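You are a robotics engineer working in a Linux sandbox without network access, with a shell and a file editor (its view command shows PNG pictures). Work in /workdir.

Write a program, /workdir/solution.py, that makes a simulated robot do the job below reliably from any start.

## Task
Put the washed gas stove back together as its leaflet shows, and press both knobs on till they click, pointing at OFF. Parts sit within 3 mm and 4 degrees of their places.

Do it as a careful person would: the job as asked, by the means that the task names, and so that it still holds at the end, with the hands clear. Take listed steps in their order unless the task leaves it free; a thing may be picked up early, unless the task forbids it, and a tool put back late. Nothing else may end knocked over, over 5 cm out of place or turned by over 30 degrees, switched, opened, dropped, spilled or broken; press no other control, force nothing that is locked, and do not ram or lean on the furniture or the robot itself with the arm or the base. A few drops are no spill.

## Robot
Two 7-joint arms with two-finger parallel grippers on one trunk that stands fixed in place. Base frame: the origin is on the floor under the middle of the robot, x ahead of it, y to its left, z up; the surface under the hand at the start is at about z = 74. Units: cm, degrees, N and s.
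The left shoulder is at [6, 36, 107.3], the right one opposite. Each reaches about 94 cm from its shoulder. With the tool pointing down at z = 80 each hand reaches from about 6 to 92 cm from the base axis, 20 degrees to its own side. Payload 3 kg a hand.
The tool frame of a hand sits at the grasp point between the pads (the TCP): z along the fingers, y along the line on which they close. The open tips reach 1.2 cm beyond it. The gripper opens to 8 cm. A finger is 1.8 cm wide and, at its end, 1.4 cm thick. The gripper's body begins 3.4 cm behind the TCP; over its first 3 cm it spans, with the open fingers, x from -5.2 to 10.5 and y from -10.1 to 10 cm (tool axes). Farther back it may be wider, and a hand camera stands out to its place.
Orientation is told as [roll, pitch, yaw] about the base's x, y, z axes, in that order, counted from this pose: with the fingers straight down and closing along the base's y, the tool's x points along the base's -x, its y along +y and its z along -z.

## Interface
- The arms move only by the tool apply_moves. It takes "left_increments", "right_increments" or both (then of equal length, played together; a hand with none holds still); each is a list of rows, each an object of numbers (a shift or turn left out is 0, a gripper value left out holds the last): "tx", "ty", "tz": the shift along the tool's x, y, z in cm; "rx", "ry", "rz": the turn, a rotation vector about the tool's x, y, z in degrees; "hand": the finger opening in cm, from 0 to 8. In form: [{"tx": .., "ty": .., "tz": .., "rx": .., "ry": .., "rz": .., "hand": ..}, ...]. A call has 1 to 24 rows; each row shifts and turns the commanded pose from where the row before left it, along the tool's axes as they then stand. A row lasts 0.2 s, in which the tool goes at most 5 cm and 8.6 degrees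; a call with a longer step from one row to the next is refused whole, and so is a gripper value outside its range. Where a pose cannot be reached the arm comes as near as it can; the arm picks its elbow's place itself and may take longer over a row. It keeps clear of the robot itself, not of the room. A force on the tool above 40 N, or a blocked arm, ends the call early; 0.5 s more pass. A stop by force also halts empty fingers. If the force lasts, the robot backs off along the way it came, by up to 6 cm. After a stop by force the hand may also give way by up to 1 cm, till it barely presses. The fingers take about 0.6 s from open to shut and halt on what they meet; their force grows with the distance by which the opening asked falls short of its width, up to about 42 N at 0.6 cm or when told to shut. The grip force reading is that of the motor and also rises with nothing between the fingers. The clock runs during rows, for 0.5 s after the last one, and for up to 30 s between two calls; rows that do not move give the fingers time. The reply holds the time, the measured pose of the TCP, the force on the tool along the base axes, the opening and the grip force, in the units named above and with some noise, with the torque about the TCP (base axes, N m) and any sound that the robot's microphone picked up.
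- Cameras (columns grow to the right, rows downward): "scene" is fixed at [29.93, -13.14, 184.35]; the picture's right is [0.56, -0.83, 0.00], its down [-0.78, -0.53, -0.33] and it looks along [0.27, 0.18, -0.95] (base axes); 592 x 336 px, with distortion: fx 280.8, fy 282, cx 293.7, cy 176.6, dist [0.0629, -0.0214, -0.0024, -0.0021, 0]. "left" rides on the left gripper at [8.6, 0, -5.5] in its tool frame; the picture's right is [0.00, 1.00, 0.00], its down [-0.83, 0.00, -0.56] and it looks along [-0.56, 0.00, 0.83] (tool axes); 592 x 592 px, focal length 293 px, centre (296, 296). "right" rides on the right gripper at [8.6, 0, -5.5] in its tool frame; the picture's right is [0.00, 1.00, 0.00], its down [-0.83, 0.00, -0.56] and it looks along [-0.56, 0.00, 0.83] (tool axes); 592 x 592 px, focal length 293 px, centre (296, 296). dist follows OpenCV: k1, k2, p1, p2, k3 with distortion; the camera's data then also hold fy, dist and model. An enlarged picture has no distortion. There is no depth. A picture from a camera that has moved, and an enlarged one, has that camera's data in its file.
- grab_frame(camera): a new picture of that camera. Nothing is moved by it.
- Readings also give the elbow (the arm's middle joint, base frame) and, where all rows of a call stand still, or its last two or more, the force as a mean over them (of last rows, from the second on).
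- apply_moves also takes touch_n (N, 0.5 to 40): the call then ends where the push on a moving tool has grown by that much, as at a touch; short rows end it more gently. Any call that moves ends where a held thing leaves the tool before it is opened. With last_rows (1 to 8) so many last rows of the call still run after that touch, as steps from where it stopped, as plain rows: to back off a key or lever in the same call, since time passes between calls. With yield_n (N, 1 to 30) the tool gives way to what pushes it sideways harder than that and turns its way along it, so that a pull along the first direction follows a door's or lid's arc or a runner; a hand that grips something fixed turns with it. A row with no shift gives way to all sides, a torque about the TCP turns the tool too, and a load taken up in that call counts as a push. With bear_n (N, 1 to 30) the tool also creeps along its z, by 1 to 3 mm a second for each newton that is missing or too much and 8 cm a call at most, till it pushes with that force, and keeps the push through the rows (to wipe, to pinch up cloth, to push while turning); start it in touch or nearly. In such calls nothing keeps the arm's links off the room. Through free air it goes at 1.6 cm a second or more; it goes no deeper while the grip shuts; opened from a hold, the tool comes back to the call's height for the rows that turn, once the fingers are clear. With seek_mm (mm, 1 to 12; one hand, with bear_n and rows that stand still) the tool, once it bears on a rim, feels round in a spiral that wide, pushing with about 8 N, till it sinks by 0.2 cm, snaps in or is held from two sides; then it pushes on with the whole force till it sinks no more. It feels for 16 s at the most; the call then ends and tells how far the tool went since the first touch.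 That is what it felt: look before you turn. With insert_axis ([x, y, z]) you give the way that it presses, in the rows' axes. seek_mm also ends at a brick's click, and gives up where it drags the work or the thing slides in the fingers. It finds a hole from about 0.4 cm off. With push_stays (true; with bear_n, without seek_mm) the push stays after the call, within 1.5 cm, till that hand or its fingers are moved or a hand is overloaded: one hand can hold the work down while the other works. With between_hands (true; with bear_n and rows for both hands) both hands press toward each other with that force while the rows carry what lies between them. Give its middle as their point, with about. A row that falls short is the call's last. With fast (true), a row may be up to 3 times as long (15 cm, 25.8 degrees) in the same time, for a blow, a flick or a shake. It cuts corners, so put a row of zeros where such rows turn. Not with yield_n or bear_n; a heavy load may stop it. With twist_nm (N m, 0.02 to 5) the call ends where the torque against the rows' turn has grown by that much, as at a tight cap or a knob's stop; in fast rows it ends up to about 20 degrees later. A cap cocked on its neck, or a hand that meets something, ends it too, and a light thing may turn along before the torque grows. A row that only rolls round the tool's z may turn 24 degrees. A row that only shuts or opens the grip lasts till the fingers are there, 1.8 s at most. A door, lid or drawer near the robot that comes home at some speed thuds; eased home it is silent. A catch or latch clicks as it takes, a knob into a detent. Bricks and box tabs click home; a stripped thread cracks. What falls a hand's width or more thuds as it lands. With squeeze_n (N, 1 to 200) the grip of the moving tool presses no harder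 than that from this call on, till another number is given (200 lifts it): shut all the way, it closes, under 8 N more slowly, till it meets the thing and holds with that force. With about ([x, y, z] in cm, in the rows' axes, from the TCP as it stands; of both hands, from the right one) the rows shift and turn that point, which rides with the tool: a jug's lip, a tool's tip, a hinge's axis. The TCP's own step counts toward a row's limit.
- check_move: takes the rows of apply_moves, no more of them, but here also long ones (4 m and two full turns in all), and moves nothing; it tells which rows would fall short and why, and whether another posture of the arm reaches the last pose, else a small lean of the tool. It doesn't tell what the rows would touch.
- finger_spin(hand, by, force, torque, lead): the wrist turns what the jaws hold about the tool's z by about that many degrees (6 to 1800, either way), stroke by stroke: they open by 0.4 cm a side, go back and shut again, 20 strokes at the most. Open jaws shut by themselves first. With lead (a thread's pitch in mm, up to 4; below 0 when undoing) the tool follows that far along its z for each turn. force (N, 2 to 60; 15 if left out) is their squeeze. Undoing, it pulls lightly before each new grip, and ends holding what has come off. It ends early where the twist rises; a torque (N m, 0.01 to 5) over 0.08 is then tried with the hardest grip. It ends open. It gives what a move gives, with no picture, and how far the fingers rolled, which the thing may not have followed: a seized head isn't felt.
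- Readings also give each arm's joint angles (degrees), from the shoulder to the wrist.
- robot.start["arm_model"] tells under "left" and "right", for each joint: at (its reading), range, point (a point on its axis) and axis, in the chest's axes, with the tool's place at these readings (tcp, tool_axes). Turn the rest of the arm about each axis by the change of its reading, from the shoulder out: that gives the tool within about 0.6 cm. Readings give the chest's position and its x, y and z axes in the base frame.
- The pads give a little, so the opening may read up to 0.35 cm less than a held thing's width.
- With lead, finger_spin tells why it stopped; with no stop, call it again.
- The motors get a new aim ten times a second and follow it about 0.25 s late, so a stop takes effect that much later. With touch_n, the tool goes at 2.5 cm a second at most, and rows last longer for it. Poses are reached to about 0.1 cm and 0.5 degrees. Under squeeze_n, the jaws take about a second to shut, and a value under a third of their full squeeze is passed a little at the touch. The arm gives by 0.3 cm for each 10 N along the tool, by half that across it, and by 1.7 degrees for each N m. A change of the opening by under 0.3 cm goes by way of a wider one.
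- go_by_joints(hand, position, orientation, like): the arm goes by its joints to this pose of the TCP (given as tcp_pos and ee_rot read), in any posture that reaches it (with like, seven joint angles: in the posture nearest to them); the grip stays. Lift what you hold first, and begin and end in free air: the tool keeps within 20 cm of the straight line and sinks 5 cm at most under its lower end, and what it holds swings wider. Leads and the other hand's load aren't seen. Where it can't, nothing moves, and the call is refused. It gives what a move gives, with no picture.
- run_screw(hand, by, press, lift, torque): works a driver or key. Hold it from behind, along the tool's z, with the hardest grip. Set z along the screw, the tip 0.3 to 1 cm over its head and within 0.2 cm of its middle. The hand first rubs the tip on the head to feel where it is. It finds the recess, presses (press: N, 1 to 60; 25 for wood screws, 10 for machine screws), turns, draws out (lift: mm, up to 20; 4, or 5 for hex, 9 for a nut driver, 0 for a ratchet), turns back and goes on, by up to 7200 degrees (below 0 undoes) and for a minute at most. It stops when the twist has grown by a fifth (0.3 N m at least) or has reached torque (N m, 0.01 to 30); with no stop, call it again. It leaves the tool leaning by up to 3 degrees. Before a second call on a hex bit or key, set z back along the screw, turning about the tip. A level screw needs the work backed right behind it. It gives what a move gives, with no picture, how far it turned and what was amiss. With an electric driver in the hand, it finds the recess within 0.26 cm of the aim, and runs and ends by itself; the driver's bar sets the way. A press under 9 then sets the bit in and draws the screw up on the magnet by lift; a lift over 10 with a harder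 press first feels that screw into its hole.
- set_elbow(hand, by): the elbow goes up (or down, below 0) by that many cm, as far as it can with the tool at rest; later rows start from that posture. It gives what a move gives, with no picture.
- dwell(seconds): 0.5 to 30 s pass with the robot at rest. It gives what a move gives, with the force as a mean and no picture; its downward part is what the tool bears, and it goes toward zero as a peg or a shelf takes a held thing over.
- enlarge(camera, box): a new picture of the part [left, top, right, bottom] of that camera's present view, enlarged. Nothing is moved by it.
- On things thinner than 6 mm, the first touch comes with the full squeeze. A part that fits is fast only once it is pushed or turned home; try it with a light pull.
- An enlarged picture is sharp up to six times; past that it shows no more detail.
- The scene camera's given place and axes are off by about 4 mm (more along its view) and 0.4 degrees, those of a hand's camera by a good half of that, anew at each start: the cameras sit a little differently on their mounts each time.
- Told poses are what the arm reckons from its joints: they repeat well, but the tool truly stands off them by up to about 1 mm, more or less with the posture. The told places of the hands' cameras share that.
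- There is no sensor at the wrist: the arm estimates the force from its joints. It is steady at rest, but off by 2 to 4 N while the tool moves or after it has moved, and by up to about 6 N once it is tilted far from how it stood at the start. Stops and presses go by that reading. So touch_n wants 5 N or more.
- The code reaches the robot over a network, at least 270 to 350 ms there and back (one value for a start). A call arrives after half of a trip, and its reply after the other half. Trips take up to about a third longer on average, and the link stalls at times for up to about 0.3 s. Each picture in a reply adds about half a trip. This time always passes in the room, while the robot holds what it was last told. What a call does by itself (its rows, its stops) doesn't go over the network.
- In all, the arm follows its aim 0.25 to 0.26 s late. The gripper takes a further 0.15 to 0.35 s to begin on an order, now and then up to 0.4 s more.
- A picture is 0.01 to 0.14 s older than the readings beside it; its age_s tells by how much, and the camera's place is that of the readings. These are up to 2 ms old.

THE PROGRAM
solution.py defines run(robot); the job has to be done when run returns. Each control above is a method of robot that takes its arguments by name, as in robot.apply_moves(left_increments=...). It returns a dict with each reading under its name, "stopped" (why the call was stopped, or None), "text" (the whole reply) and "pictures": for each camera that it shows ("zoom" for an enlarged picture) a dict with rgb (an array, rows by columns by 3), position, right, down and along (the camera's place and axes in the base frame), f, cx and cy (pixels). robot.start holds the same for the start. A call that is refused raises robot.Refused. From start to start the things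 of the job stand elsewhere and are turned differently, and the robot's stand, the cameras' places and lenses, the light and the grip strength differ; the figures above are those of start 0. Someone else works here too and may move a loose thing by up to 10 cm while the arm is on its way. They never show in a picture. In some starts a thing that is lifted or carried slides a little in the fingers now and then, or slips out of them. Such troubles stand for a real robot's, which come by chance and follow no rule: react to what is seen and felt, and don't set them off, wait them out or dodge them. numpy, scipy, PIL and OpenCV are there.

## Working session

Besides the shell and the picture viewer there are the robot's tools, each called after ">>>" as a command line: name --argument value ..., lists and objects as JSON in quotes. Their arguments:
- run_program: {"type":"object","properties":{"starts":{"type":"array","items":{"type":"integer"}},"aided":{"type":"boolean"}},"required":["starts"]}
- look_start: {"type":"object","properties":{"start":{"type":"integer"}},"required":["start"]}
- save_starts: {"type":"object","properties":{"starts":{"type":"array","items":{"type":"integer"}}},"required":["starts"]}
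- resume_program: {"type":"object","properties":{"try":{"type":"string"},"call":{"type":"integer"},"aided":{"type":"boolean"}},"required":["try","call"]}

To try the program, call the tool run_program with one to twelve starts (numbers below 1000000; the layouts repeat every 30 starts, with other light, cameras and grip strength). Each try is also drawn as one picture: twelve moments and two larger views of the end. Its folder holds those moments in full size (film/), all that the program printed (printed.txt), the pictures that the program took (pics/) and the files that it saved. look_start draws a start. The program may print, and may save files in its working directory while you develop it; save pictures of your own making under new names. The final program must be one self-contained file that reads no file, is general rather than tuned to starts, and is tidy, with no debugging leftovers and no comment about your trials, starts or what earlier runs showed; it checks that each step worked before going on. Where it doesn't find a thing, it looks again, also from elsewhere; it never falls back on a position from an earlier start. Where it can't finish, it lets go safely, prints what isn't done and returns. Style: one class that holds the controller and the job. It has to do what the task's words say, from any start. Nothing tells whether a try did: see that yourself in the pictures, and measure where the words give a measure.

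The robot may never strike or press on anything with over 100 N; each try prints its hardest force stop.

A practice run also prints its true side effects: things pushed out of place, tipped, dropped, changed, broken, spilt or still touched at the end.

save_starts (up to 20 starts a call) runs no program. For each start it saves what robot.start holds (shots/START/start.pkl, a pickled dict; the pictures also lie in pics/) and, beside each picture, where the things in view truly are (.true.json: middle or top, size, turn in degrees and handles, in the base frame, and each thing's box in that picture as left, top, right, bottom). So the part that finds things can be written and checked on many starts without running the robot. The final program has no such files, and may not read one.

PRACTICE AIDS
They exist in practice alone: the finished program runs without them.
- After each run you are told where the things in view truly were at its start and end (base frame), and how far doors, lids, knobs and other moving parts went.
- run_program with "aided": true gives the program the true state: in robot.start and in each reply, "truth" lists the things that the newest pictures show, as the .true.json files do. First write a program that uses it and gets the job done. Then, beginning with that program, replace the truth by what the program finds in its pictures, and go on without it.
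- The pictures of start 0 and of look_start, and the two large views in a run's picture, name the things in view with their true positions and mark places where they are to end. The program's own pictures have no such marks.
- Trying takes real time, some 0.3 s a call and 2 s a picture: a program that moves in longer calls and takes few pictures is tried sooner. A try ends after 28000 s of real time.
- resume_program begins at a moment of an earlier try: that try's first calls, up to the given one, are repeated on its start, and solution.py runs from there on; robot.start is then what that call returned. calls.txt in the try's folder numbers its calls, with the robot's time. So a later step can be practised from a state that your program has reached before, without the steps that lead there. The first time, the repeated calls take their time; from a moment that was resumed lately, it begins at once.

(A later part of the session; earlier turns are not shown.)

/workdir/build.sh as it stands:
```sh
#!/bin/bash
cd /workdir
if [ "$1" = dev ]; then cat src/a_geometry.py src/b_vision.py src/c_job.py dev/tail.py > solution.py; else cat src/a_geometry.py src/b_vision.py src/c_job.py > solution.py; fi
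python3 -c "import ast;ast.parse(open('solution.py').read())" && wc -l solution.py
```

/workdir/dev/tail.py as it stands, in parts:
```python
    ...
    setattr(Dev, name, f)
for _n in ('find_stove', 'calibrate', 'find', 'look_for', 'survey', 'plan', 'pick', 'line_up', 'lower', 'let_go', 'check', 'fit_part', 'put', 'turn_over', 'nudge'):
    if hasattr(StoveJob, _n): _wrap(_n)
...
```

```bash
cd /workdir && sed -n 370,720p src/c_job.py
```

```text
            return None
        if agreed > SURE and not fallen:
            return pose
        rivals = [other for other, a in found
                  if a > 0.6 * agreed and norm(other[:3, 3] - pose[:3, 3]) < 4]
        views = self.close_views(hand, part, pose)
        pose, agreed = best_of(fit([(part, rival)], views, (0.2, 0.2, 0.2, 3, 3, 3), solids)
                               for rival in [*rivals, upside_down(part, pose)])
        if agreed < LIKELY or not all(colour_fits(part, pose, view, solids) for view in views):
            return None
        if part is CROWN:
            return ported(pose, views, solids)
        return pointed(pose, views) if part is KNOB else pose

    def places_to_look(self, part, traces):
        """Points at which to look for a part, the likeliest first, and whether it may have fallen
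        there. `traces` are its last known places. New pictures are taken as the points run out."""
        yield from ((point, True) for point in traces)
        if traces:
            changes = appeared(self.first_overview, self.overview(), TABLE + 2)
            yield from ((point, True) for point in [*filter(self.in_reach, changes)][:4])
        hints = []
        for lookout in [None, *LOOKOUTS[2:], *LOOKOUTS[:2]]:
            if lookout:
                self.survey(*lookout)
            hints += [(agreed, pose[:3, 3]) for hand, views in self.surveys[-1 if lookout else 0:]
                      for pose, agreed in self.spot(part, hand, views, (24, -72), (104, 72))
                      if self.in_reach(pose[:3, 3])]
            hints.sort(key=lambda hint: -hint[0])
            yield from ((point, bool(traces)) for agreed, point in hints if agreed > LIKELY)
        yield from ((point, True) for _, point in hints[:10])

    def find(self, part, traces):
        """The pose of a loose part, or None."""
        tried = []
        for point, fallen in self.places_to_look(part, traces):
            if all(norm((point - old)[:2]) > 4 or fallen > then for old, then in tried):
                tried.append((point, fallen))
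                pose = self.look_for(part, point, fallen)
                if pose is not None:
                    return pose
        return None

    # ------------------------------------------------------------ planning a grasp

    @staticmethod
    def seat_target(part, place):
        """A target: the poses (in the stove's frame) in which a part may be set down, and how."""
        poses = place @ spin(np.arange(0, 360, part.period or 15))
        return SimpleNamespace(poses=poses, slide=part.slide, tilt=40, snaps=part is KNOB)

    def table_target(self, part):
        """A target for laying a part down where there is room, to take a new hold of it."""
        room = self.clutter_tree.query(self.vacated)[0] - part.radius
        places = moved(inv(self.stove["left"]), np.array(self.vacated)[room >= min(2, room.max())])
        poses = frame(places[:, None] * (1, 1, 0)) @ spin(np.arange(0, 360, 15))
        return SimpleNamespace(poses=poses.reshape(-1, 4, 4), slide=0.4, tilt=64, snaps=False)

    def placings(self, hand, part, target, held):
        """Ways to set down a part that lies as `held` in the tool, the easiest first: (cost, the
        part's pose when it is down, how high above that the fingers have to let go)."""
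        seats = self.stove[hand] @ target.poses
        tools = seats @ inv(held)
        costs = np.maximum(self.strain(hand, tools), self.strain(hand, raised(tools, HOVER)))
        lifts = np.arange(0, target.slide + 0.01, 0.1)
        found = []
        for k in np.argsort(costs)[:6]:
            if np.isfinite(costs[k]):
                poses = frame(grid([0], [0], lifts)) @ tools[k]
                firm, loose = self.crowding(hand, poses, part.width + part.play[1])
                level = np.argmin(firm + 0.01 * lifts)
                if firm[level] < 0.5:
                    cost = costs[k] + 4 * firm[level] + loose[level] + lifts[level]
                    found.append((cost, seats[k], lifts[level]))
        return sorted(found, key=lambda item: item[0])

    def placing_cost(self, hand, part, target, grasp):
        placings = self.placings(hand, part, target, inv(grasp))
        return placings[0][0] if placings else np.inf

    def plan(self, part, pose, target, failed):
        """The hand and the grasp (in the part's frame) that suit the pick, and the target if
        there is one. Tool poses in which a pick has failed count against their like."""
        options = []
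        for hand, (tilt, grasp) in itertools.product(
                SIDE, grasps(part, target.tilt if target else 64)):
            tool = pose @ grasp
            cost = self.strain(hand, tool) + 0.02 * abs(tilt)
            cost += (tilt ** 2 + lean(tool @ DOWN) ** 2) / 1150
            cost += sum(who == hand and norm(rotation_of(inv(old) @ tool)) < 25
                        for who, old in failed)
            if target and target.snaps:             # the camera reads the pointer best lengthwise
                cost += 0.5 * grasp[0, 1] ** 2
            options.append((cost, hand, grasp))
        least, best = np.inf, (None, None)
        for cost, hand, grasp in sorted(options, key=lambda item: item[0]):
            if cost >= least:
                break
            poses = np.array([backed(pose @ grasp, distance) for distance in (0, 2, 5)])
            firm, loose = self.crowding(hand, poses, part.width + part.play[0])
            cost += 4 * firm.max() + 2 * loose.max() if firm.max() < 0.6 else np.inf
            if target and cost < least:
                cost += self.placing_cost(hand, part, target, grasp)
            if cost < least:
                least, best = cost, (hand, grasp)
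        return best

    def plan_pass(self, giver, part, held, target):
        """The pose in which to hold a part out to the other hand, and that hand's grasp."""
        taker, side = OTHER[giver], SIDE[giver]
        shown = frame((48, 0, TABLE + 26), (90 * side, 0, 0)) @ spin(np.arange(0, 360, 15))
        giving = cKDTree(moved(inv(held), hand_points(self.width(giver) + 0.7)[0]))
        options = []
        for _, grasp in grasps(part, 0):
            gap = giving.query(moved(grasp, hand_points(part.width + part.play[0])[0]))[0].min()
            costs = 3 * max(2 - gap, 0) + min(self.placing_cost(taker, part, target, grasp), 3)
            for hand, tools in ((giver, shown @ inv(held)), (taker, shown @ grasp)):
                costs = costs + self.strain(hand, tools) + 0.3 * (1 - tools[:, 2, 0])
            options.append((costs.min(), shown[costs.argmin()], grasp))
        return min(options, key=lambda item: item[0])[1:]

    # ------------------------------------------------------------ picking and placing

    def holds(self, hand, part):
        return self.width(hand) > 0.45 * part.width and self.state[f"{hand}_finger_force"] > 5

    def take(self, hand, part, pose, grasp, up=(0, 0, 1)):
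        """From just off the grasp: looks again, goes in and grips. Returns the part's pose in the
        tool frame, or None if the hand has drawn back without it."""
        spread = (0.2, 0.2, 0.03, 0, 0, 1 if part.period else 0)
        if lean(pose) > 8:
            spread = (0.15, 0.15, 0.15, 1, 1, 1)
        pose, agreed = fit([(part, pose)], [self.look(hand)], spread, self.assembly(hand))
        if agreed < FAINT:
            return None
        self.move(hand, backed(pose @ grasp, 2, up))
        self.move(hand, pose @ grasp, step=0.4, touch_n=8)
        if self.is_at(hand, pose @ grasp, 0.3):
            self.grip(hand, 0)
            if abs(self.width(hand) - part.width) < min(0.7, 0.6 * part.width):
                return inv(self.tool(hand)) @ pose
            self.grip(hand, part.width + part.play[0])
        self.move(hand, backed(self.tool(hand), HOVER, up), step=2.5)
        return None

    def pick(self, hand, part, pose, grasp):
        """Takes the part up. Returns its pose in the tool frame, or None if it isn't held."""
        self.use(hand)
        if not self.travel(hand, backed(pose @ grasp, HOVER), part.width + part.play[0]):
            return None
        held = self.take(hand, part, pose, grasp)
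        if held is not None:
            self.rise(hand, HOVER)
        return held if self.holds(hand, part) else None

    def in_hand(self, hand, part, held):
        """The part's pose in the tool frame, as the camera shows it now."""
        tool, view, solids = self.tool(hand), self.look(hand), self.assembly(hand)
        found = []
        for doubt in (1, 3):
            spread = doubt * np.array([0.25, 0.08, 0.25, 2, 4, 4])
            found.append(fit([(part, tool @ held)], [view], spread, solids, tool))
            if found[-1][1] > SURE:
                break
        pose, agreed = best_of(found)
        if agreed < FAINT:
            return held
        if part is KNOB:
            views = [self.look(hand, (pose @ (0, 0, 1.5, 1))[:3], 3.0)]
            pose, _ = fit([(part, pose)], views, (0.05, 0.05, 0.05, 1, 1, 2), solids)
            pose = pointed(pose, views)
        seen = inv(tool) @ pose
        return seen if part.period else seen @ spin(-heading(inv(held) @ seen))

    def turn_over(self, giver, part, held, target):
        """Passes a part that is held by its underside to the other hand.
        Returns how that hand holds it, or None if the part is not passed."""
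        taker, underside = OTHER[giver], from_below(part)
        origin, taken = self.tool(giver), None
        shown, grasp = self.plan_pass(giver, part, held, target)
        up = shown[:3, 2]
        if self.travel(giver, shown @ inv(held), load=(part, held)):
            pose = self.tool(giver) @ self.in_hand(giver, underside, held)
            if (self.travel(taker, backed(pose @ grasp, 14, up), part.width + part.play[0])
                    and self.move(taker, backed(pose @ grasp, HOVER, up), step=2.5)):
                taken = self.take(taker, part, pose, grasp, up)
            if taken is not None:
                self.grip(giver, self.width(giver) + underside.play[1])
                self.move(giver, backed(self.tool(giver), 14, -up), step=2)
                self.park(giver)
                return self.in_hand(taker, part, taken)
            self.move(taker, backed(self.tool(taker), 10, up))
            self.park(taker)
        if self.holds(giver, underside):
            self.travel(giver, origin, load=(part, held))
            self.put_down(giver)
        return None

    def line_up(self, hand, part, target, held):
        """Carries the part to just above the target. Returns its hold, and a placing or None."""
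        placing = None
        for _ in range(4):
            placings = self.placings(hand, part, target, held)
            if not placings:
                return held, None
            if placing is None:
                placing = placings[0]
                hover = raised(placing[1], HOVER) @ inv(held)
                arrived = self.travel(hand, hover, load=(part, held))
            else:
                placing = min(placings, key=lambda other: norm(other[1] - placing[1]))
                arrived = self.move(hand, raised(placing[1], HOVER) @ inv(held), step=1)
            if not arrived or not self.holds(hand, part):
                return held, None
            before, held = held, self.in_hand(hand, part, held)
            change = inv(before) @ held
            if norm(change[:3, 3]) < 0.2 and norm(rotation_of(change)) < 2:
                break
        return held, placing

    def lower(self, hand, part, target, held, placing, feel):
        """Lowers the part, feeling for the way if asked to. Tells whether it got there."""
        _, seat, lift = placing
        goal, clicks = raised(seat, lift) @ inv(held), self.clicks
        near = 0.6 if target.snaps else max(0.25, target.slide + 0.1 - lift)

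        def left_to_go():
            return self.tool(hand)[2, 3] - goal[2, 3]

        self.move(hand, raised(goal, HOVER - lift - 0.3), step=1)
        if not self.holds(hand, part):
            return False
        self.move(hand, raised(goal, 0.1 if lift else -0.2), step=0.3, touch_n=6)
        if feel and self.holds(hand, part) and left_to_go() > near:
            self.play(hand, [{"tz": 0.0}] * 4, bear_n=8, seek_mm=4,
                      insert_axis=(-self.tool(hand)[2, :3]).tolist())
        if not target.snaps:
            return left_to_go() < near
        if self.clicks == clicks and left_to_go() < 1 and self.holds(hand, part):
            self.move(hand, raised(self.tool(hand), -left_to_go() - 0.5), step=0.2, touch_n=22)
        return self.clicks > clicks

    def let_go(self, hand, play):
        self.grip(hand, self.width(hand) + play)
        self.move(hand, backed(self.tool(hand), HOVER), step=2.5)

    def put_down(self, hand):
        """Sets whatever the hand holds on what is under it."""
        self.move(hand, raised(self.tool(hand), TABLE - self.tool(hand)[2, 3]), step=0.5, touch_n=7)
        self.let_go(hand, 0.8)

    def put(self, hand, part, target, held):
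        """Sets the part in the hand down at the target, or on the table if that fails.
        Returns where it left the hand."""
        for count, target in enumerate([target] * 3 + [self.table_target(part)] * 2):
            held, placing = self.line_up(hand, part, target, held)
            feel = count in (1, 2) or target.snaps
            down = placing and self.lower(hand, part, target, held, placing, feel)
            where = (self.tool(hand) @ held)[:3, 3]
            if down or not self.holds(hand, part):
                self.let_go(hand, part.play[1])
                return where
            self.rise(hand, 2)
        self.put_down(hand)
        return where

    # ------------------------------------------------------------ the steps

    def bring(self, part, pose, place, failed):
        """Takes the part to its place, or else lays it on the table so that the next hold can.
        Returns the hand that had it last, and the points where the part may be now."""
        seat, origin = self.seat_target(part, place), pose[:3, 3]
        for side, target in ((part, seat), (part, self.table_target(part)),
                             (from_below(part), None)):
            hand, grasp = self.plan(side, pose, target, failed)
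            if hand:
                break
        else:
            raise RuntimeError(f"the {part.name} lies where no hand can take it")
        held = self.pick(hand, side, pose, grasp)
        if held is None:
            failed.append((hand, pose @ grasp))
            return hand, [origin]
        if target is None:
            held = self.turn_over(hand, part, held, seat)
            if held is None:
                return hand, [origin]
            hand, target = OTHER[hand], seat
        return hand, [self.put(hand, part, target, held), origin]

    def check(self, hand, part, place):
        """The part's pose in the stove's frame if it is seen in its place, else None."""
        seat = self.stove[hand] @ place
        views = self.close_views(hand, part, seat)
        spread = (0.15, 0.15, 0.15, 1.5, 1.5, 3 if part.period else 0)
        pose, agreed = fit([(part, seat)], views, spread, self.assembly(hand))
        off = inv(seat) @ (pointed(pose, views) if part is KNOB else pose)
        turn = abs(wrap(heading(off), part.period)) if part.period else 0
        shift = max(norm(off[:2, 3]), abs(off[2, 3]))
        if agreed > LIKELY and shift < 0.27 and lean(off) < 3 and turn < 3:
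            return place @ off
        return None

    def fit_part(self, part, place):
        """Does one step of the leaflet, till the part is seen in its place."""
        traces, failed = [], []
        for _ in range(12):
            pose = self.find(part, traces)
            if pose is None:
                raise RuntimeError(f"the {part.name} is not found")
            if not traces:
                self.vacated.append(pose[:3, 3])
            self.forget((part, pose))
            hand, traces = self.bring(part, pose, place, failed)
            if norm((traces[0] - (self.stove[hand] @ place)[:3, 3])[:2]) < 2:
                found = self.check(hand, part, place)
                if found is not None:
                    self.placed.append((part, found))
                    return
        raise RuntimeError(f"the {part.name} does not go into its place")

    def run(self):
        try:
            self.first_overview = self.overview()
            self.find_stove()
            self.calibrate("right")
            self.calibrate("left")
            for part, place in STEPS:
                self.fit_part(part, place)
        except (self.robot.Refused, RuntimeError) as trouble:
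            print("Giving up:", trouble)
        for hand in SIDE:
            if self.state[f"{hand}_finger_force"] > 20 and 0.15 < self.width(hand) < 7:
                self.put_down(hand)
            self.park(hand)
        left_over = [part.name for part, _ in STEPS[len(self.placed):]]
        if left_over:
            print("Not done:", ", ".join(left_over))
        else:
            print("The stove is together, and both knobs are on at OFF.")


def run(robot):
    StoveJob(robot).run()
```

```bash
cd /workdir && sed -i "s/'put', 'turn_over', 'nudge')/'put', 'turn_over', 'take', 'bring', 'plan_pass', 'put_down')/" dev/tail.py && ./build.sh dev && cat dev/ev.sh dev/lg.sh && free -m
```

```text
1484 solution.py
#!/bin/bash
# events of a run
for d in /workdir/runs/$1*; do echo "== $d"; grep -E "PICK.*None|CHECK.*None|LOOK_FOR.*None|LOWER.*False|LINE_UP.*None|failed|JOINTS|left the tool|heard [^Ns]|blocked|over 40|SURVEY|memory|short" $d/log.txt | grep -v -E "^\[[0-9] |^\[10 " | cut -c1-${2:-190}; done
#!/bin/bash
# short log of a run
cut -c1-${2:-200} /workdir/runs/$1*/log.txt | grep -v -e " spot " -e " calibrate " -e SURVEY -e "LET_GO" -e "^.* FIND " -e "find_stove"
               total        used        free      shared  buff/cache   available
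Mem:            3984         325        3572          13         310        3659
Swap:              0           0           0
```

>>> run_program --starts '[5,8,9,10,11,12]' --aided true

```text
start 5: the program ran to its end; ended at 767 s after 280 calls; force stops 0; side effects: none; picture: runs/010_start5/film.png
truly, at the start (base frame, cm): drip ring middle [39.2, 31.3, 75.0], turned -93.0 degrees; burner base middle [61.0, 25.5, 75.1], turned -19.0 degrees; brass flame ring middle [77.7, 30.4, 74.9], turned 122.0 degrees; burner ring cover middle [91.0, -31.5, 74.5], turned 90.0 degrees; brass crown middle [81.4, -22.5, 75.7], turned -160.0 degrees; crown cover middle [69.9, -18.8, 74.7], turned -104.0 degrees; pan support middle [48.5, -31.9, 76.6], turned 9.0 degrees; stove knob middle [52.3, 37.6, 75.1], turned -156.0 degrees; stove knob middle [59.8, 38.9, 75.1], turned 88.0 degrees; gas stove middle [64.6, 1.0, 78.6], turned -90.0 degrees
truly, at the end (base frame, cm): drip ring middle [65.4, 1.0, 81.2], turned -154.0 degrees; burner base middle [65.3, 0.9, 81.7], turned -35.0 degrees; brass flame ring middle [65.3, 1.0, 83.2], turned 92.0 degrees; burner ring cover middle [65.4, 1.0, 84.1], turned 26.0 degrees; brass crown middle [65.3, 1.0, 83.1], turned -145.0 degrees; crown cover middle [65.3, 1.0, 84.8], turned -133.0 degrees; pan support middle [65.4, 1.1, 84.1], turned 0.0 degrees; stove knob middle [54.1, -9.6, 82.8], turned -90.0 degrees; stove knob middle [54.1, 11.6, 82.8], turned -90.0 degrees; kulfi mould middle [51.9, -60.8, 75.2], turned 164.0 degrees; green mould lid middle [53.0, -49.5, 74.7], turned -90.0 degrees; kulfi mould middle [60.1, -60.7, 75.2], turned 161.0 degrees; pink mould lid middle [61.0, -49.5, 74.7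], turned -90.0 degrees
The stove is together, and both knobs are on at OFF.

start 8: the program ran to its end; ended at 796 s after 296 calls; force stops 0; side effects: none; picture: runs/010_start8/film.png
truly, at the start (base frame, cm): drip ring middle [64.7, 28.4, 75.0], turned -20.0 degrees; burner base middle [84.4, 23.8, 75.1], turned 38.0 degrees; brass flame ring middle [87.5, 44.0, 74.9], turned -15.0 degrees; burner ring cover middle [79.4, -26.3, 74.5], turned -114.0 degrees; brass crown middle [80.7, -41.5, 75.7], turned 91.0 degrees; crown cover middle [88.2, -37.5, 74.7], turned -30.0 degrees; pan support middle [54.9, -28.6, 76.6], turned 163.0 degrees; stove knob middle [60.5, 44.7, 75.1], turned 172.0 degrees; stove knob middle [73.6, 44.2, 75.1], turned -152.0 degrees; gas stove middle [74.6, 1.0, 78.6], turned -90.0 degrees; green mould lid middle [63.0, -49.5, 74.7], turned -90.0 degrees; pink mould lid middle [71.0, -49.5, 74.7], turned -90.0 degrees; yellow mould lid middle [79.0, -49.5, 74.7], turned -90.0 degrees
truly, at the end (base frame, cm): drip ring middle [75.3, 1.0, 81.2], turned -35.0 degrees; burner base middle [75.3, 1.1, 81.7], turned 69.0 degrees; brass flame ring middle [75.3, 1.1, 83.2], turned 17.0 degrees; burner ring cover middle [75.4, 1.1, 84.1], turned -84.0 degrees; brass crown middle [75.3, 0.9, 83.1], turned 77.0 degrees; crown cover middle [75.3, 0.9, 84.8], turned 30.0 degrees; pan support middle [75.4, 1.0, 84.1], turned -180.0 degrees; stove knob middle [64.1, 11.6, 82.8], turned -90.0 degrees; stove knob middle [64.1, -9.6, 82.8], turned -90.0 degrees; kulfi mould middle [61.9, -60.8, 75.2], turned 164.0 degrees; green mould lid middle [63.0, -49.5, 74.7], turned -90.0 degrees
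The stove is together, and both knobs are on at OFF.

start 9: the program ran to its end; ended at 623 s after 241 calls; force stops 0; side effects: none; picture: runs/010_start9/film.png
truly, at the start (base frame, cm): drip ring middle [55.1, 23.5, 75.0], turned -115.0 degrees; burner base middle [78.9, 20.5, 75.1], turned 111.0 degrees; brass flame ring middle [84.2, 36.5, 74.9], turned 103.0 degrees; burner ring cover middle [77.1, -28.1, 74.5], turned 13.0 degrees; brass crown middle [86.9, -42.1, 75.7], turned 89.0 degrees; crown cover middle [69.8, -39.4, 74.7], turned -25.0 degrees; pan support middle [49.7, -36.8, 76.6], turned 157.0 degrees; stove knob middle [54.9, 38.7, 75.1], turned 10.0 degrees; stove knob middle [70.5, 36.3, 75.1], turned 166.0 degrees; gas stove middle [64.6, -4.0, 78.6], turned -90.0 degrees; stove leaflet middle [94.8, -10.0, 87.3], turned -90.0 degrees; pink mould lid middle [61.0, -54.5, 74.7], turned -90.0 degrees; green mould lid middle [53.0, -54.5, 74.7], turned -90.0 degrees; yellow mould lid middle [69.0, -54.5, 74.7], turned -90.0 degrees
truly, at the end (base frame, cm): drip ring middle [65.4, -4.0, 81.2], turned -129.0 degrees; burner base middle [65.3, -4.1, 81.7], turned 67.0 degrees; brass flame ring middle [65.3, -4.0, 83.2], turned 87.0 degrees; burner ring cover middle [65.3, -4.0, 84.1], turned 57.0 degrees; crown cover middle [65.3, -3.9, 84.8], turned 5.0 degrees; pan support middle [65.3, -3.9, 84.1], turned 180.0 degrees; stove knob middle [54.1, -14.6, 82.8], turned -90.0 degrees; stove knob middle [54.1, 6.6, 82.8], turned -90.0 degrees; green mould lid middle [53.0, -54.5, 74.7], turned -90.0 degrees; kulfi mould middle [51.9, -65.8, 75.2], turned 164.0 degrees; pink mould lid middle [61.0, -54.5, 74.7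], turned -90.0 degrees; kulfi mould middle [60.1, -65.7, 75.2], turned 161.0 degrees
The stove is together, and both knobs are on at OFF.

start 10: the program ran to its end; ended at 736 s after 272 calls; force stops 0; side effects: none; picture: runs/010_start10/film.png
truly, at the start (base frame, cm): drip ring middle [62.9, 25.7, 75.0], turned -90.0 degrees; burner base middle [82.0, 24.0, 75.1], turned -129.0 degrees; brass flame ring middle [88.7, 37.6, 74.9], turned -102.0 degrees; burner ring cover middle [77.9, -25.9, 74.5], turned -141.0 degrees; brass crown middle [71.0, -39.8, 75.7], turned 87.0 degrees; crown cover middle [81.7, -41.5, 74.7], turned -153.0 degrees; pan support middle [55.4, -27.6, 76.6], turned -81.0 degrees; stove knob middle [48.1, 21.1, 75.1], turned -141.0 degrees; stove knob middle [62.9, 45.3, 75.1], turned 142.0 degrees; gas stove middle [69.6, 1.0, 78.6], turned -90.0 degrees
truly, at the end (base frame, cm): drip ring middle [70.4, 1.0, 81.2], turned -106.0 degrees; burner base middle [70.3, 1.0, 81.7], turned -114.0 degrees; brass flame ring middle [70.4, 1.0, 83.2], turned -118.0 degrees; burner ring cover middle [70.4, 1.1, 84.1], turned -130.0 degrees; brass crown middle [70.3, 1.0, 83.1], turned 133.0 degrees; crown cover middle [70.4, 1.0, 84.8], turned -122.0 degrees; pan support middle [70.3, 1.0, 84.1], turned -90.0 degrees; stove knob middle [59.1, 11.6, 82.8], turned -91.0 degrees; stove knob middle [59.1, -9.6, 82.8], turned -90.0 degrees; kulfi mould middle [56.9, -60.8, 75.2], turned 164.0 degrees; green mould lid middle [58.0, -49.5, 74.7], turned -90.0 degrees; kulfi mould middle [65.1, -60.7, 75.2], turned 161.0 degrees
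The stove is together, and both knobs are on at OFF.

start 11: the program ran to its end; ended at 700 s after 269 calls; force stops 0; side effects: none; picture: runs/010_start11/film.png
truly, at the start (base frame, cm): drip ring middle [44.9, 33.7, 75.0], turned 100.0 degrees; burner base middle [67.2, 27.8, 75.1], turned 159.0 degrees; brass flame ring middle [92.2, 41.5, 74.9], turned -42.0 degrees; burner ring cover middle [89.4, -32.1, 74.5], turned 99.0 degrees; brass crown middle [80.5, -20.4, 75.7], turned 50.0 degrees; crown cover middle [77.0, -38.6, 74.7], turned 116.0 degrees; pan support middle [51.8, -23.3, 76.6], turned -8.0 degrees; stove knob middle [61.2, 40.1, 75.1], turned -126.0 degrees; stove knob middle [73.6, 37.6, 75.1], turned 17.0 degrees; gas stove middle [64.6, 6.0, 78.6], turned -90.0 degrees; pink mould lid middle [61.0, -44.5, 74.7], turned -90.0 degrees; yellow mould lid middle [69.0, -44.5, 74.7], turned -90.0 degrees; green mould lid middle [53.0, -44.5, 74.7], turned -90.0 degrees
truly, at the end (base frame, cm): drip ring middle [65.4, 6.0, 81.2], turned 99.0 degrees; burner base middle [65.3, 6.0, 81.7], turned 129.0 degrees; burner ring cover middle [65.2, 6.0, 84.1], turned -172.0 degrees; crown cover middle [65.3, 6.1, 84.8], turned 145.0 degrees; pan support middle [65.3, 6.0, 84.1], turned 0.0 degrees; stove knob middle [54.1, 16.6, 82.8], turned -91.0 degrees; stove knob middle [54.1, -4.6, 82.8], turned -90.0 degrees; kulfi mould middle [51.9, -55.8, 75.2], turned 164.0 degrees; green mould lid middle [53.0, -44.5, 74.7], turned -90.0 degrees; kulfi mould middle [60.1, -55.7, 75.2], turned 161.0 degrees; pink mould lid middle [61.0, -44.5, 74.7], turned -90.0 degrees
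The stove is together, and both knobs are on at OFF.

start 12: the program ran to its end; ended at 671 s after 253 calls; force stops 0; side effects: none; picture: runs/010_start12/film.png
truly, at the start (base frame, cm): drip ring middle [55.9, 22.9, 75.0], turned 98.0 degrees; burner base middle [77.5, 25.3, 75.1], turned 172.0 degrees; brass flame ring middle [90.4, 30.4, 74.9], turned 53.0 degrees; burner ring cover middle [71.4, -25.1, 74.5], turned 2.0 degrees; brass crown middle [81.3, -23.8, 75.7], turned -138.0 degrees; crown cover middle [72.1, -42.5, 74.7], turned 8.0 degrees; pan support middle [54.1, -36.0, 76.6], turned 95.0 degrees; stove knob middle [40.3, 34.1, 75.1], turned 133.0 degrees; stove knob middle [56.6, 37.3, 75.1], turned 60.0 degrees; gas stove middle [64.6, -4.0, 78.6], turned -90.0 degrees; pink mould lid middle [61.0, -54.5, 74.7], turned -90.0 degrees; yellow mould lid middle [69.0, -54.5, 74.7], turned -90.0 degrees; green mould lid middle [53.0, -54.5, 74.7], turned -90.0 degrees; stove leaflet middle [97.3, -4.1, 87.3], turned -90.0 degrees
truly, at the end (base frame, cm): drip ring middle [65.4, -3.9, 81.2], turned 83.0 degrees; burner base middle [65.3, -4.0, 81.7], turned 158.0 degrees; brass flame ring middle [65.3, -3.9, 83.2], turned -19.0 degrees; burner ring cover middle [65.4, -4.0, 84.1], turned -70.0 degrees; crown cover middle [65.3, -3.9, 84.8], turned 34.0 degrees; pan support middle [65.3, -3.9, 84.1], turned 180.0 degrees; stove knob middle [54.1, -14.6, 82.8], turned -89.0 degrees; stove knob middle [54.1, 6.6, 82.8], turned -90.0 degrees; green mould lid middle [53.0, -54.5, 74.7], turned -90.0 degrees; kulfi mould middle [51.9, -65.8, 75.2], turned 164.0 degrees; pink mould lid middle [61.0, -54.5, 74.7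], turned -90.0 degrees; kulfi mould middle [60.1, -65.7, 75.2], turned 161.0 degrees
The stove is together, and both knobs are on at OFF.
```

```bash
cd /workdir && cp -r src src_v010 && dev/ev.sh 010 220
```

```text
== /workdir/runs/010_start10
[14 32s] SURVEY right 58 => None  cpu 0
[135 362s]   ! apply_moves stopped in row 9 (right hand): the held thing left the tool; the commanded pose is now the measured one heard None [] [71.06, -36.59, 90.47] [-0.2, 1.0, 1.3] w 0.0
[135 362s]   travel failed right (70.39 0.94 88.40 h75.0 l0.2) (71.06 -36.59 90.47 h33.4 l0.2) [-18.7, 30.2, 20.0, 103.9, -13.4, 48.0, -25.6] 2.3223899237367163e-13
[135 362s] LINE_UP right crown => [(0.01 0.03 3.58 h29.9 l0.2) None] tool (71.06 -36.59 90.47 h33.4 l0.2) w 0.00 J [-19, 30, 20, 104, -13, 48, -26] cpu 0
[206 565s]   JOINTS right [-12.7, -35.6, -14.8, 147.2, -9.2, 67.5, -21.3] -> [-29.8, -33.7, 0.4, 146.9, 0.4, 66.7, -29.7] [38.02, -53.98, 109.97]
[212 578s] PICK left knob => None tool (48.10 21.08 79.40 h-49.9 l8.0) w 5.27 J [-3, 20, 20, 141, -24, 29, -11] cpu 0
[243 665s] LOOK_FOR knob [48.07 20.98 73.87] => None  cpu 1
[272 736s]   JOINTS left [-11.9, -34.7, -15.5, 146.4, -9.2, 67.6, -21.3] -> [-30.1, -33.6, 0.6, 146.7, 0.7, 67.0, -30.0] [38.02, 54.0, 110.0]
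[272 736s] memory 345 cpu 116.329794873
== /workdir/runs/010_start11
[14 30s] SURVEY right 58 => None  cpu 0
[190 505s]   JOINTS right [-15.1, -34.3, -12.5, 146.5, -7.6, 67.2, -22.8] -> [-29.9, -33.7, 0.4, 146.8, 0.3, 66.7, -29.9] [38.01, -54.02, 110.01]
[206 543s]   ! apply_moves  heard pop [] [54.07, 16.61, 83.41] [0.1, 0.6, -2.0] w 5.07
[211 552s] CHECK left knob => None  cpu 1
[269 700s]   JOINTS left [-17.7, -34.0, -10.3, 146.7, -6.3, 67.1, -23.9] -> [-29.3, -33.6, 0.0, 146.7, -0.1, 66.9, -29.4] [38.02, 53.96, 110.0]
[269 700s] memory 362 cpu 104.275319369
== /workdir/runs/010_start12
[14 30s] SURVEY right 58 => None  cpu 0
[107 290s]   JOINTS left [-13.7, -34.8, -13.8, 146.8, -8.7, 67.3, -21.8] -> [-29.8, -33.8, 0.5, 146.9, 0.2, 66.6, -29.5] [38.01, 53.96, 109.98]
[222 590s] LOOK_FOR knob [56.62 37.45 73.81] => None  cpu 3
[226 599s] SURVEY left 36 => None  cpu 0
[253 671s] memory 345 cpu 90.090899179
== /workdir/runs/010_start5
[14 31s] SURVEY right 58 => None  cpu 0
[46 125s] SURVEY left 36 => None  cpu 0
[56 154s] PICK left drip ring => None tool (43.82 32.38 79.70 h-75.1 l7.9) w 0.86 J [-20, 13, 21, 154, -38, 20, -37] cpu 0
[70 201s]   JOINTS left [-41.2, -34.4, 10.5, 146.7, 6.3, 67.3, -34.7] -> [-29.8, -33.7, 0.4, 146.8, 0.1, 66.8, -29.3] [37.96, 54.04, 109.96]
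[75 213s] PICK left drip ring => None tool (42.62 34.60 79.69 h-44.7 l8.3) w 0.81 J [-13, 11, 13, 156, -22, 21, -24] cpu 0
[234 649s]   JOINTS right [-8.7, -35.6, -18.4, 146.7, -11.1, 67.9, -19.6] -> [-30.2, -33.9, 0.6, 147.0, 0.6, 66.6, -29.9] [38.0, -54.03, 110.0]
[280 767s] memory 368 cpu 141.421314558
== /workdir/runs/010_start8
[14 30s] SURVEY right 58 => None  cpu 0
[48 134s]   JOINTS left [-41.3, -34.5, 10.7, 146.8, 6.4, 67.3, -34.8] -> [-30.0, -33.7, 0.7, 146.7, 0.3, 66.9, -29.5] [38.03, 53.99, 110.04]
[96 251s] PICK left flame ring => None tool (84.98 46.73 81.80 h44.9 l8.4) w 2.79 J [-2, 63, -8, 59, 1, 53, 39] cpu 0
[111 299s] PICK left flame ring => None tool (83.77 44.04 80.54 h-90.4 l0.1) w 2.84 J [-13, 65, 12, 56, -13, 60, -92] cpu 0
[144 396s]   JOINTS left [-11.3, -35.3, -15.8, 146.6, -10.0, 68.0, -20.6] -> [-29.7, -33.7, 0.4, 146.8, 0.0, 66.9, -29.5] [38.0, 54.0, 110.03]
[261 700s] PICK left knob => None tool (73.66 44.20 80.03 h-76.3 l0.1) w 5.30 J [-20, 46, 15, 94, -16, 42, -74] cpu 0
[296 796s]   JOINTS left [-15.2, -34.2, -12.7, 146.6, -7.4, 67.2, -22.8] -> [-29.7, -33.6, 0.2, 146.7, 0.4, 67.0, -29.7] [37.99, 54.01, 110.02]
[296 796s] memory 345 cpu 129.023700625
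== /workdir/runs/010_start9
[14 30s] SURVEY right 58 => None  cpu 0
[188 496s]   JOINTS right [-12.1, -35.0, -15.4, 146.9, -9.2, 67.2, -21.2] -> [-29.8, -33.5, 0.4, 146.7, 0.1, 66.9, -29.5] [38.02, -54.02, 109.97]
[213 555s] LOOK_FOR knob [70.52 36.24 73.82] => None  cpu 2
[241 623s]   JOINTS left [-6.1, -36.1, -20.5, 146.6, -12.7, 67.9, -17.9] -> [-29.9, -33.8, 0.4, 147.0, 0.4, 66.6, -29.6] [38.0, 54.01, 109.97]
[241 623s] memory 345 cpu 84.781374361
```

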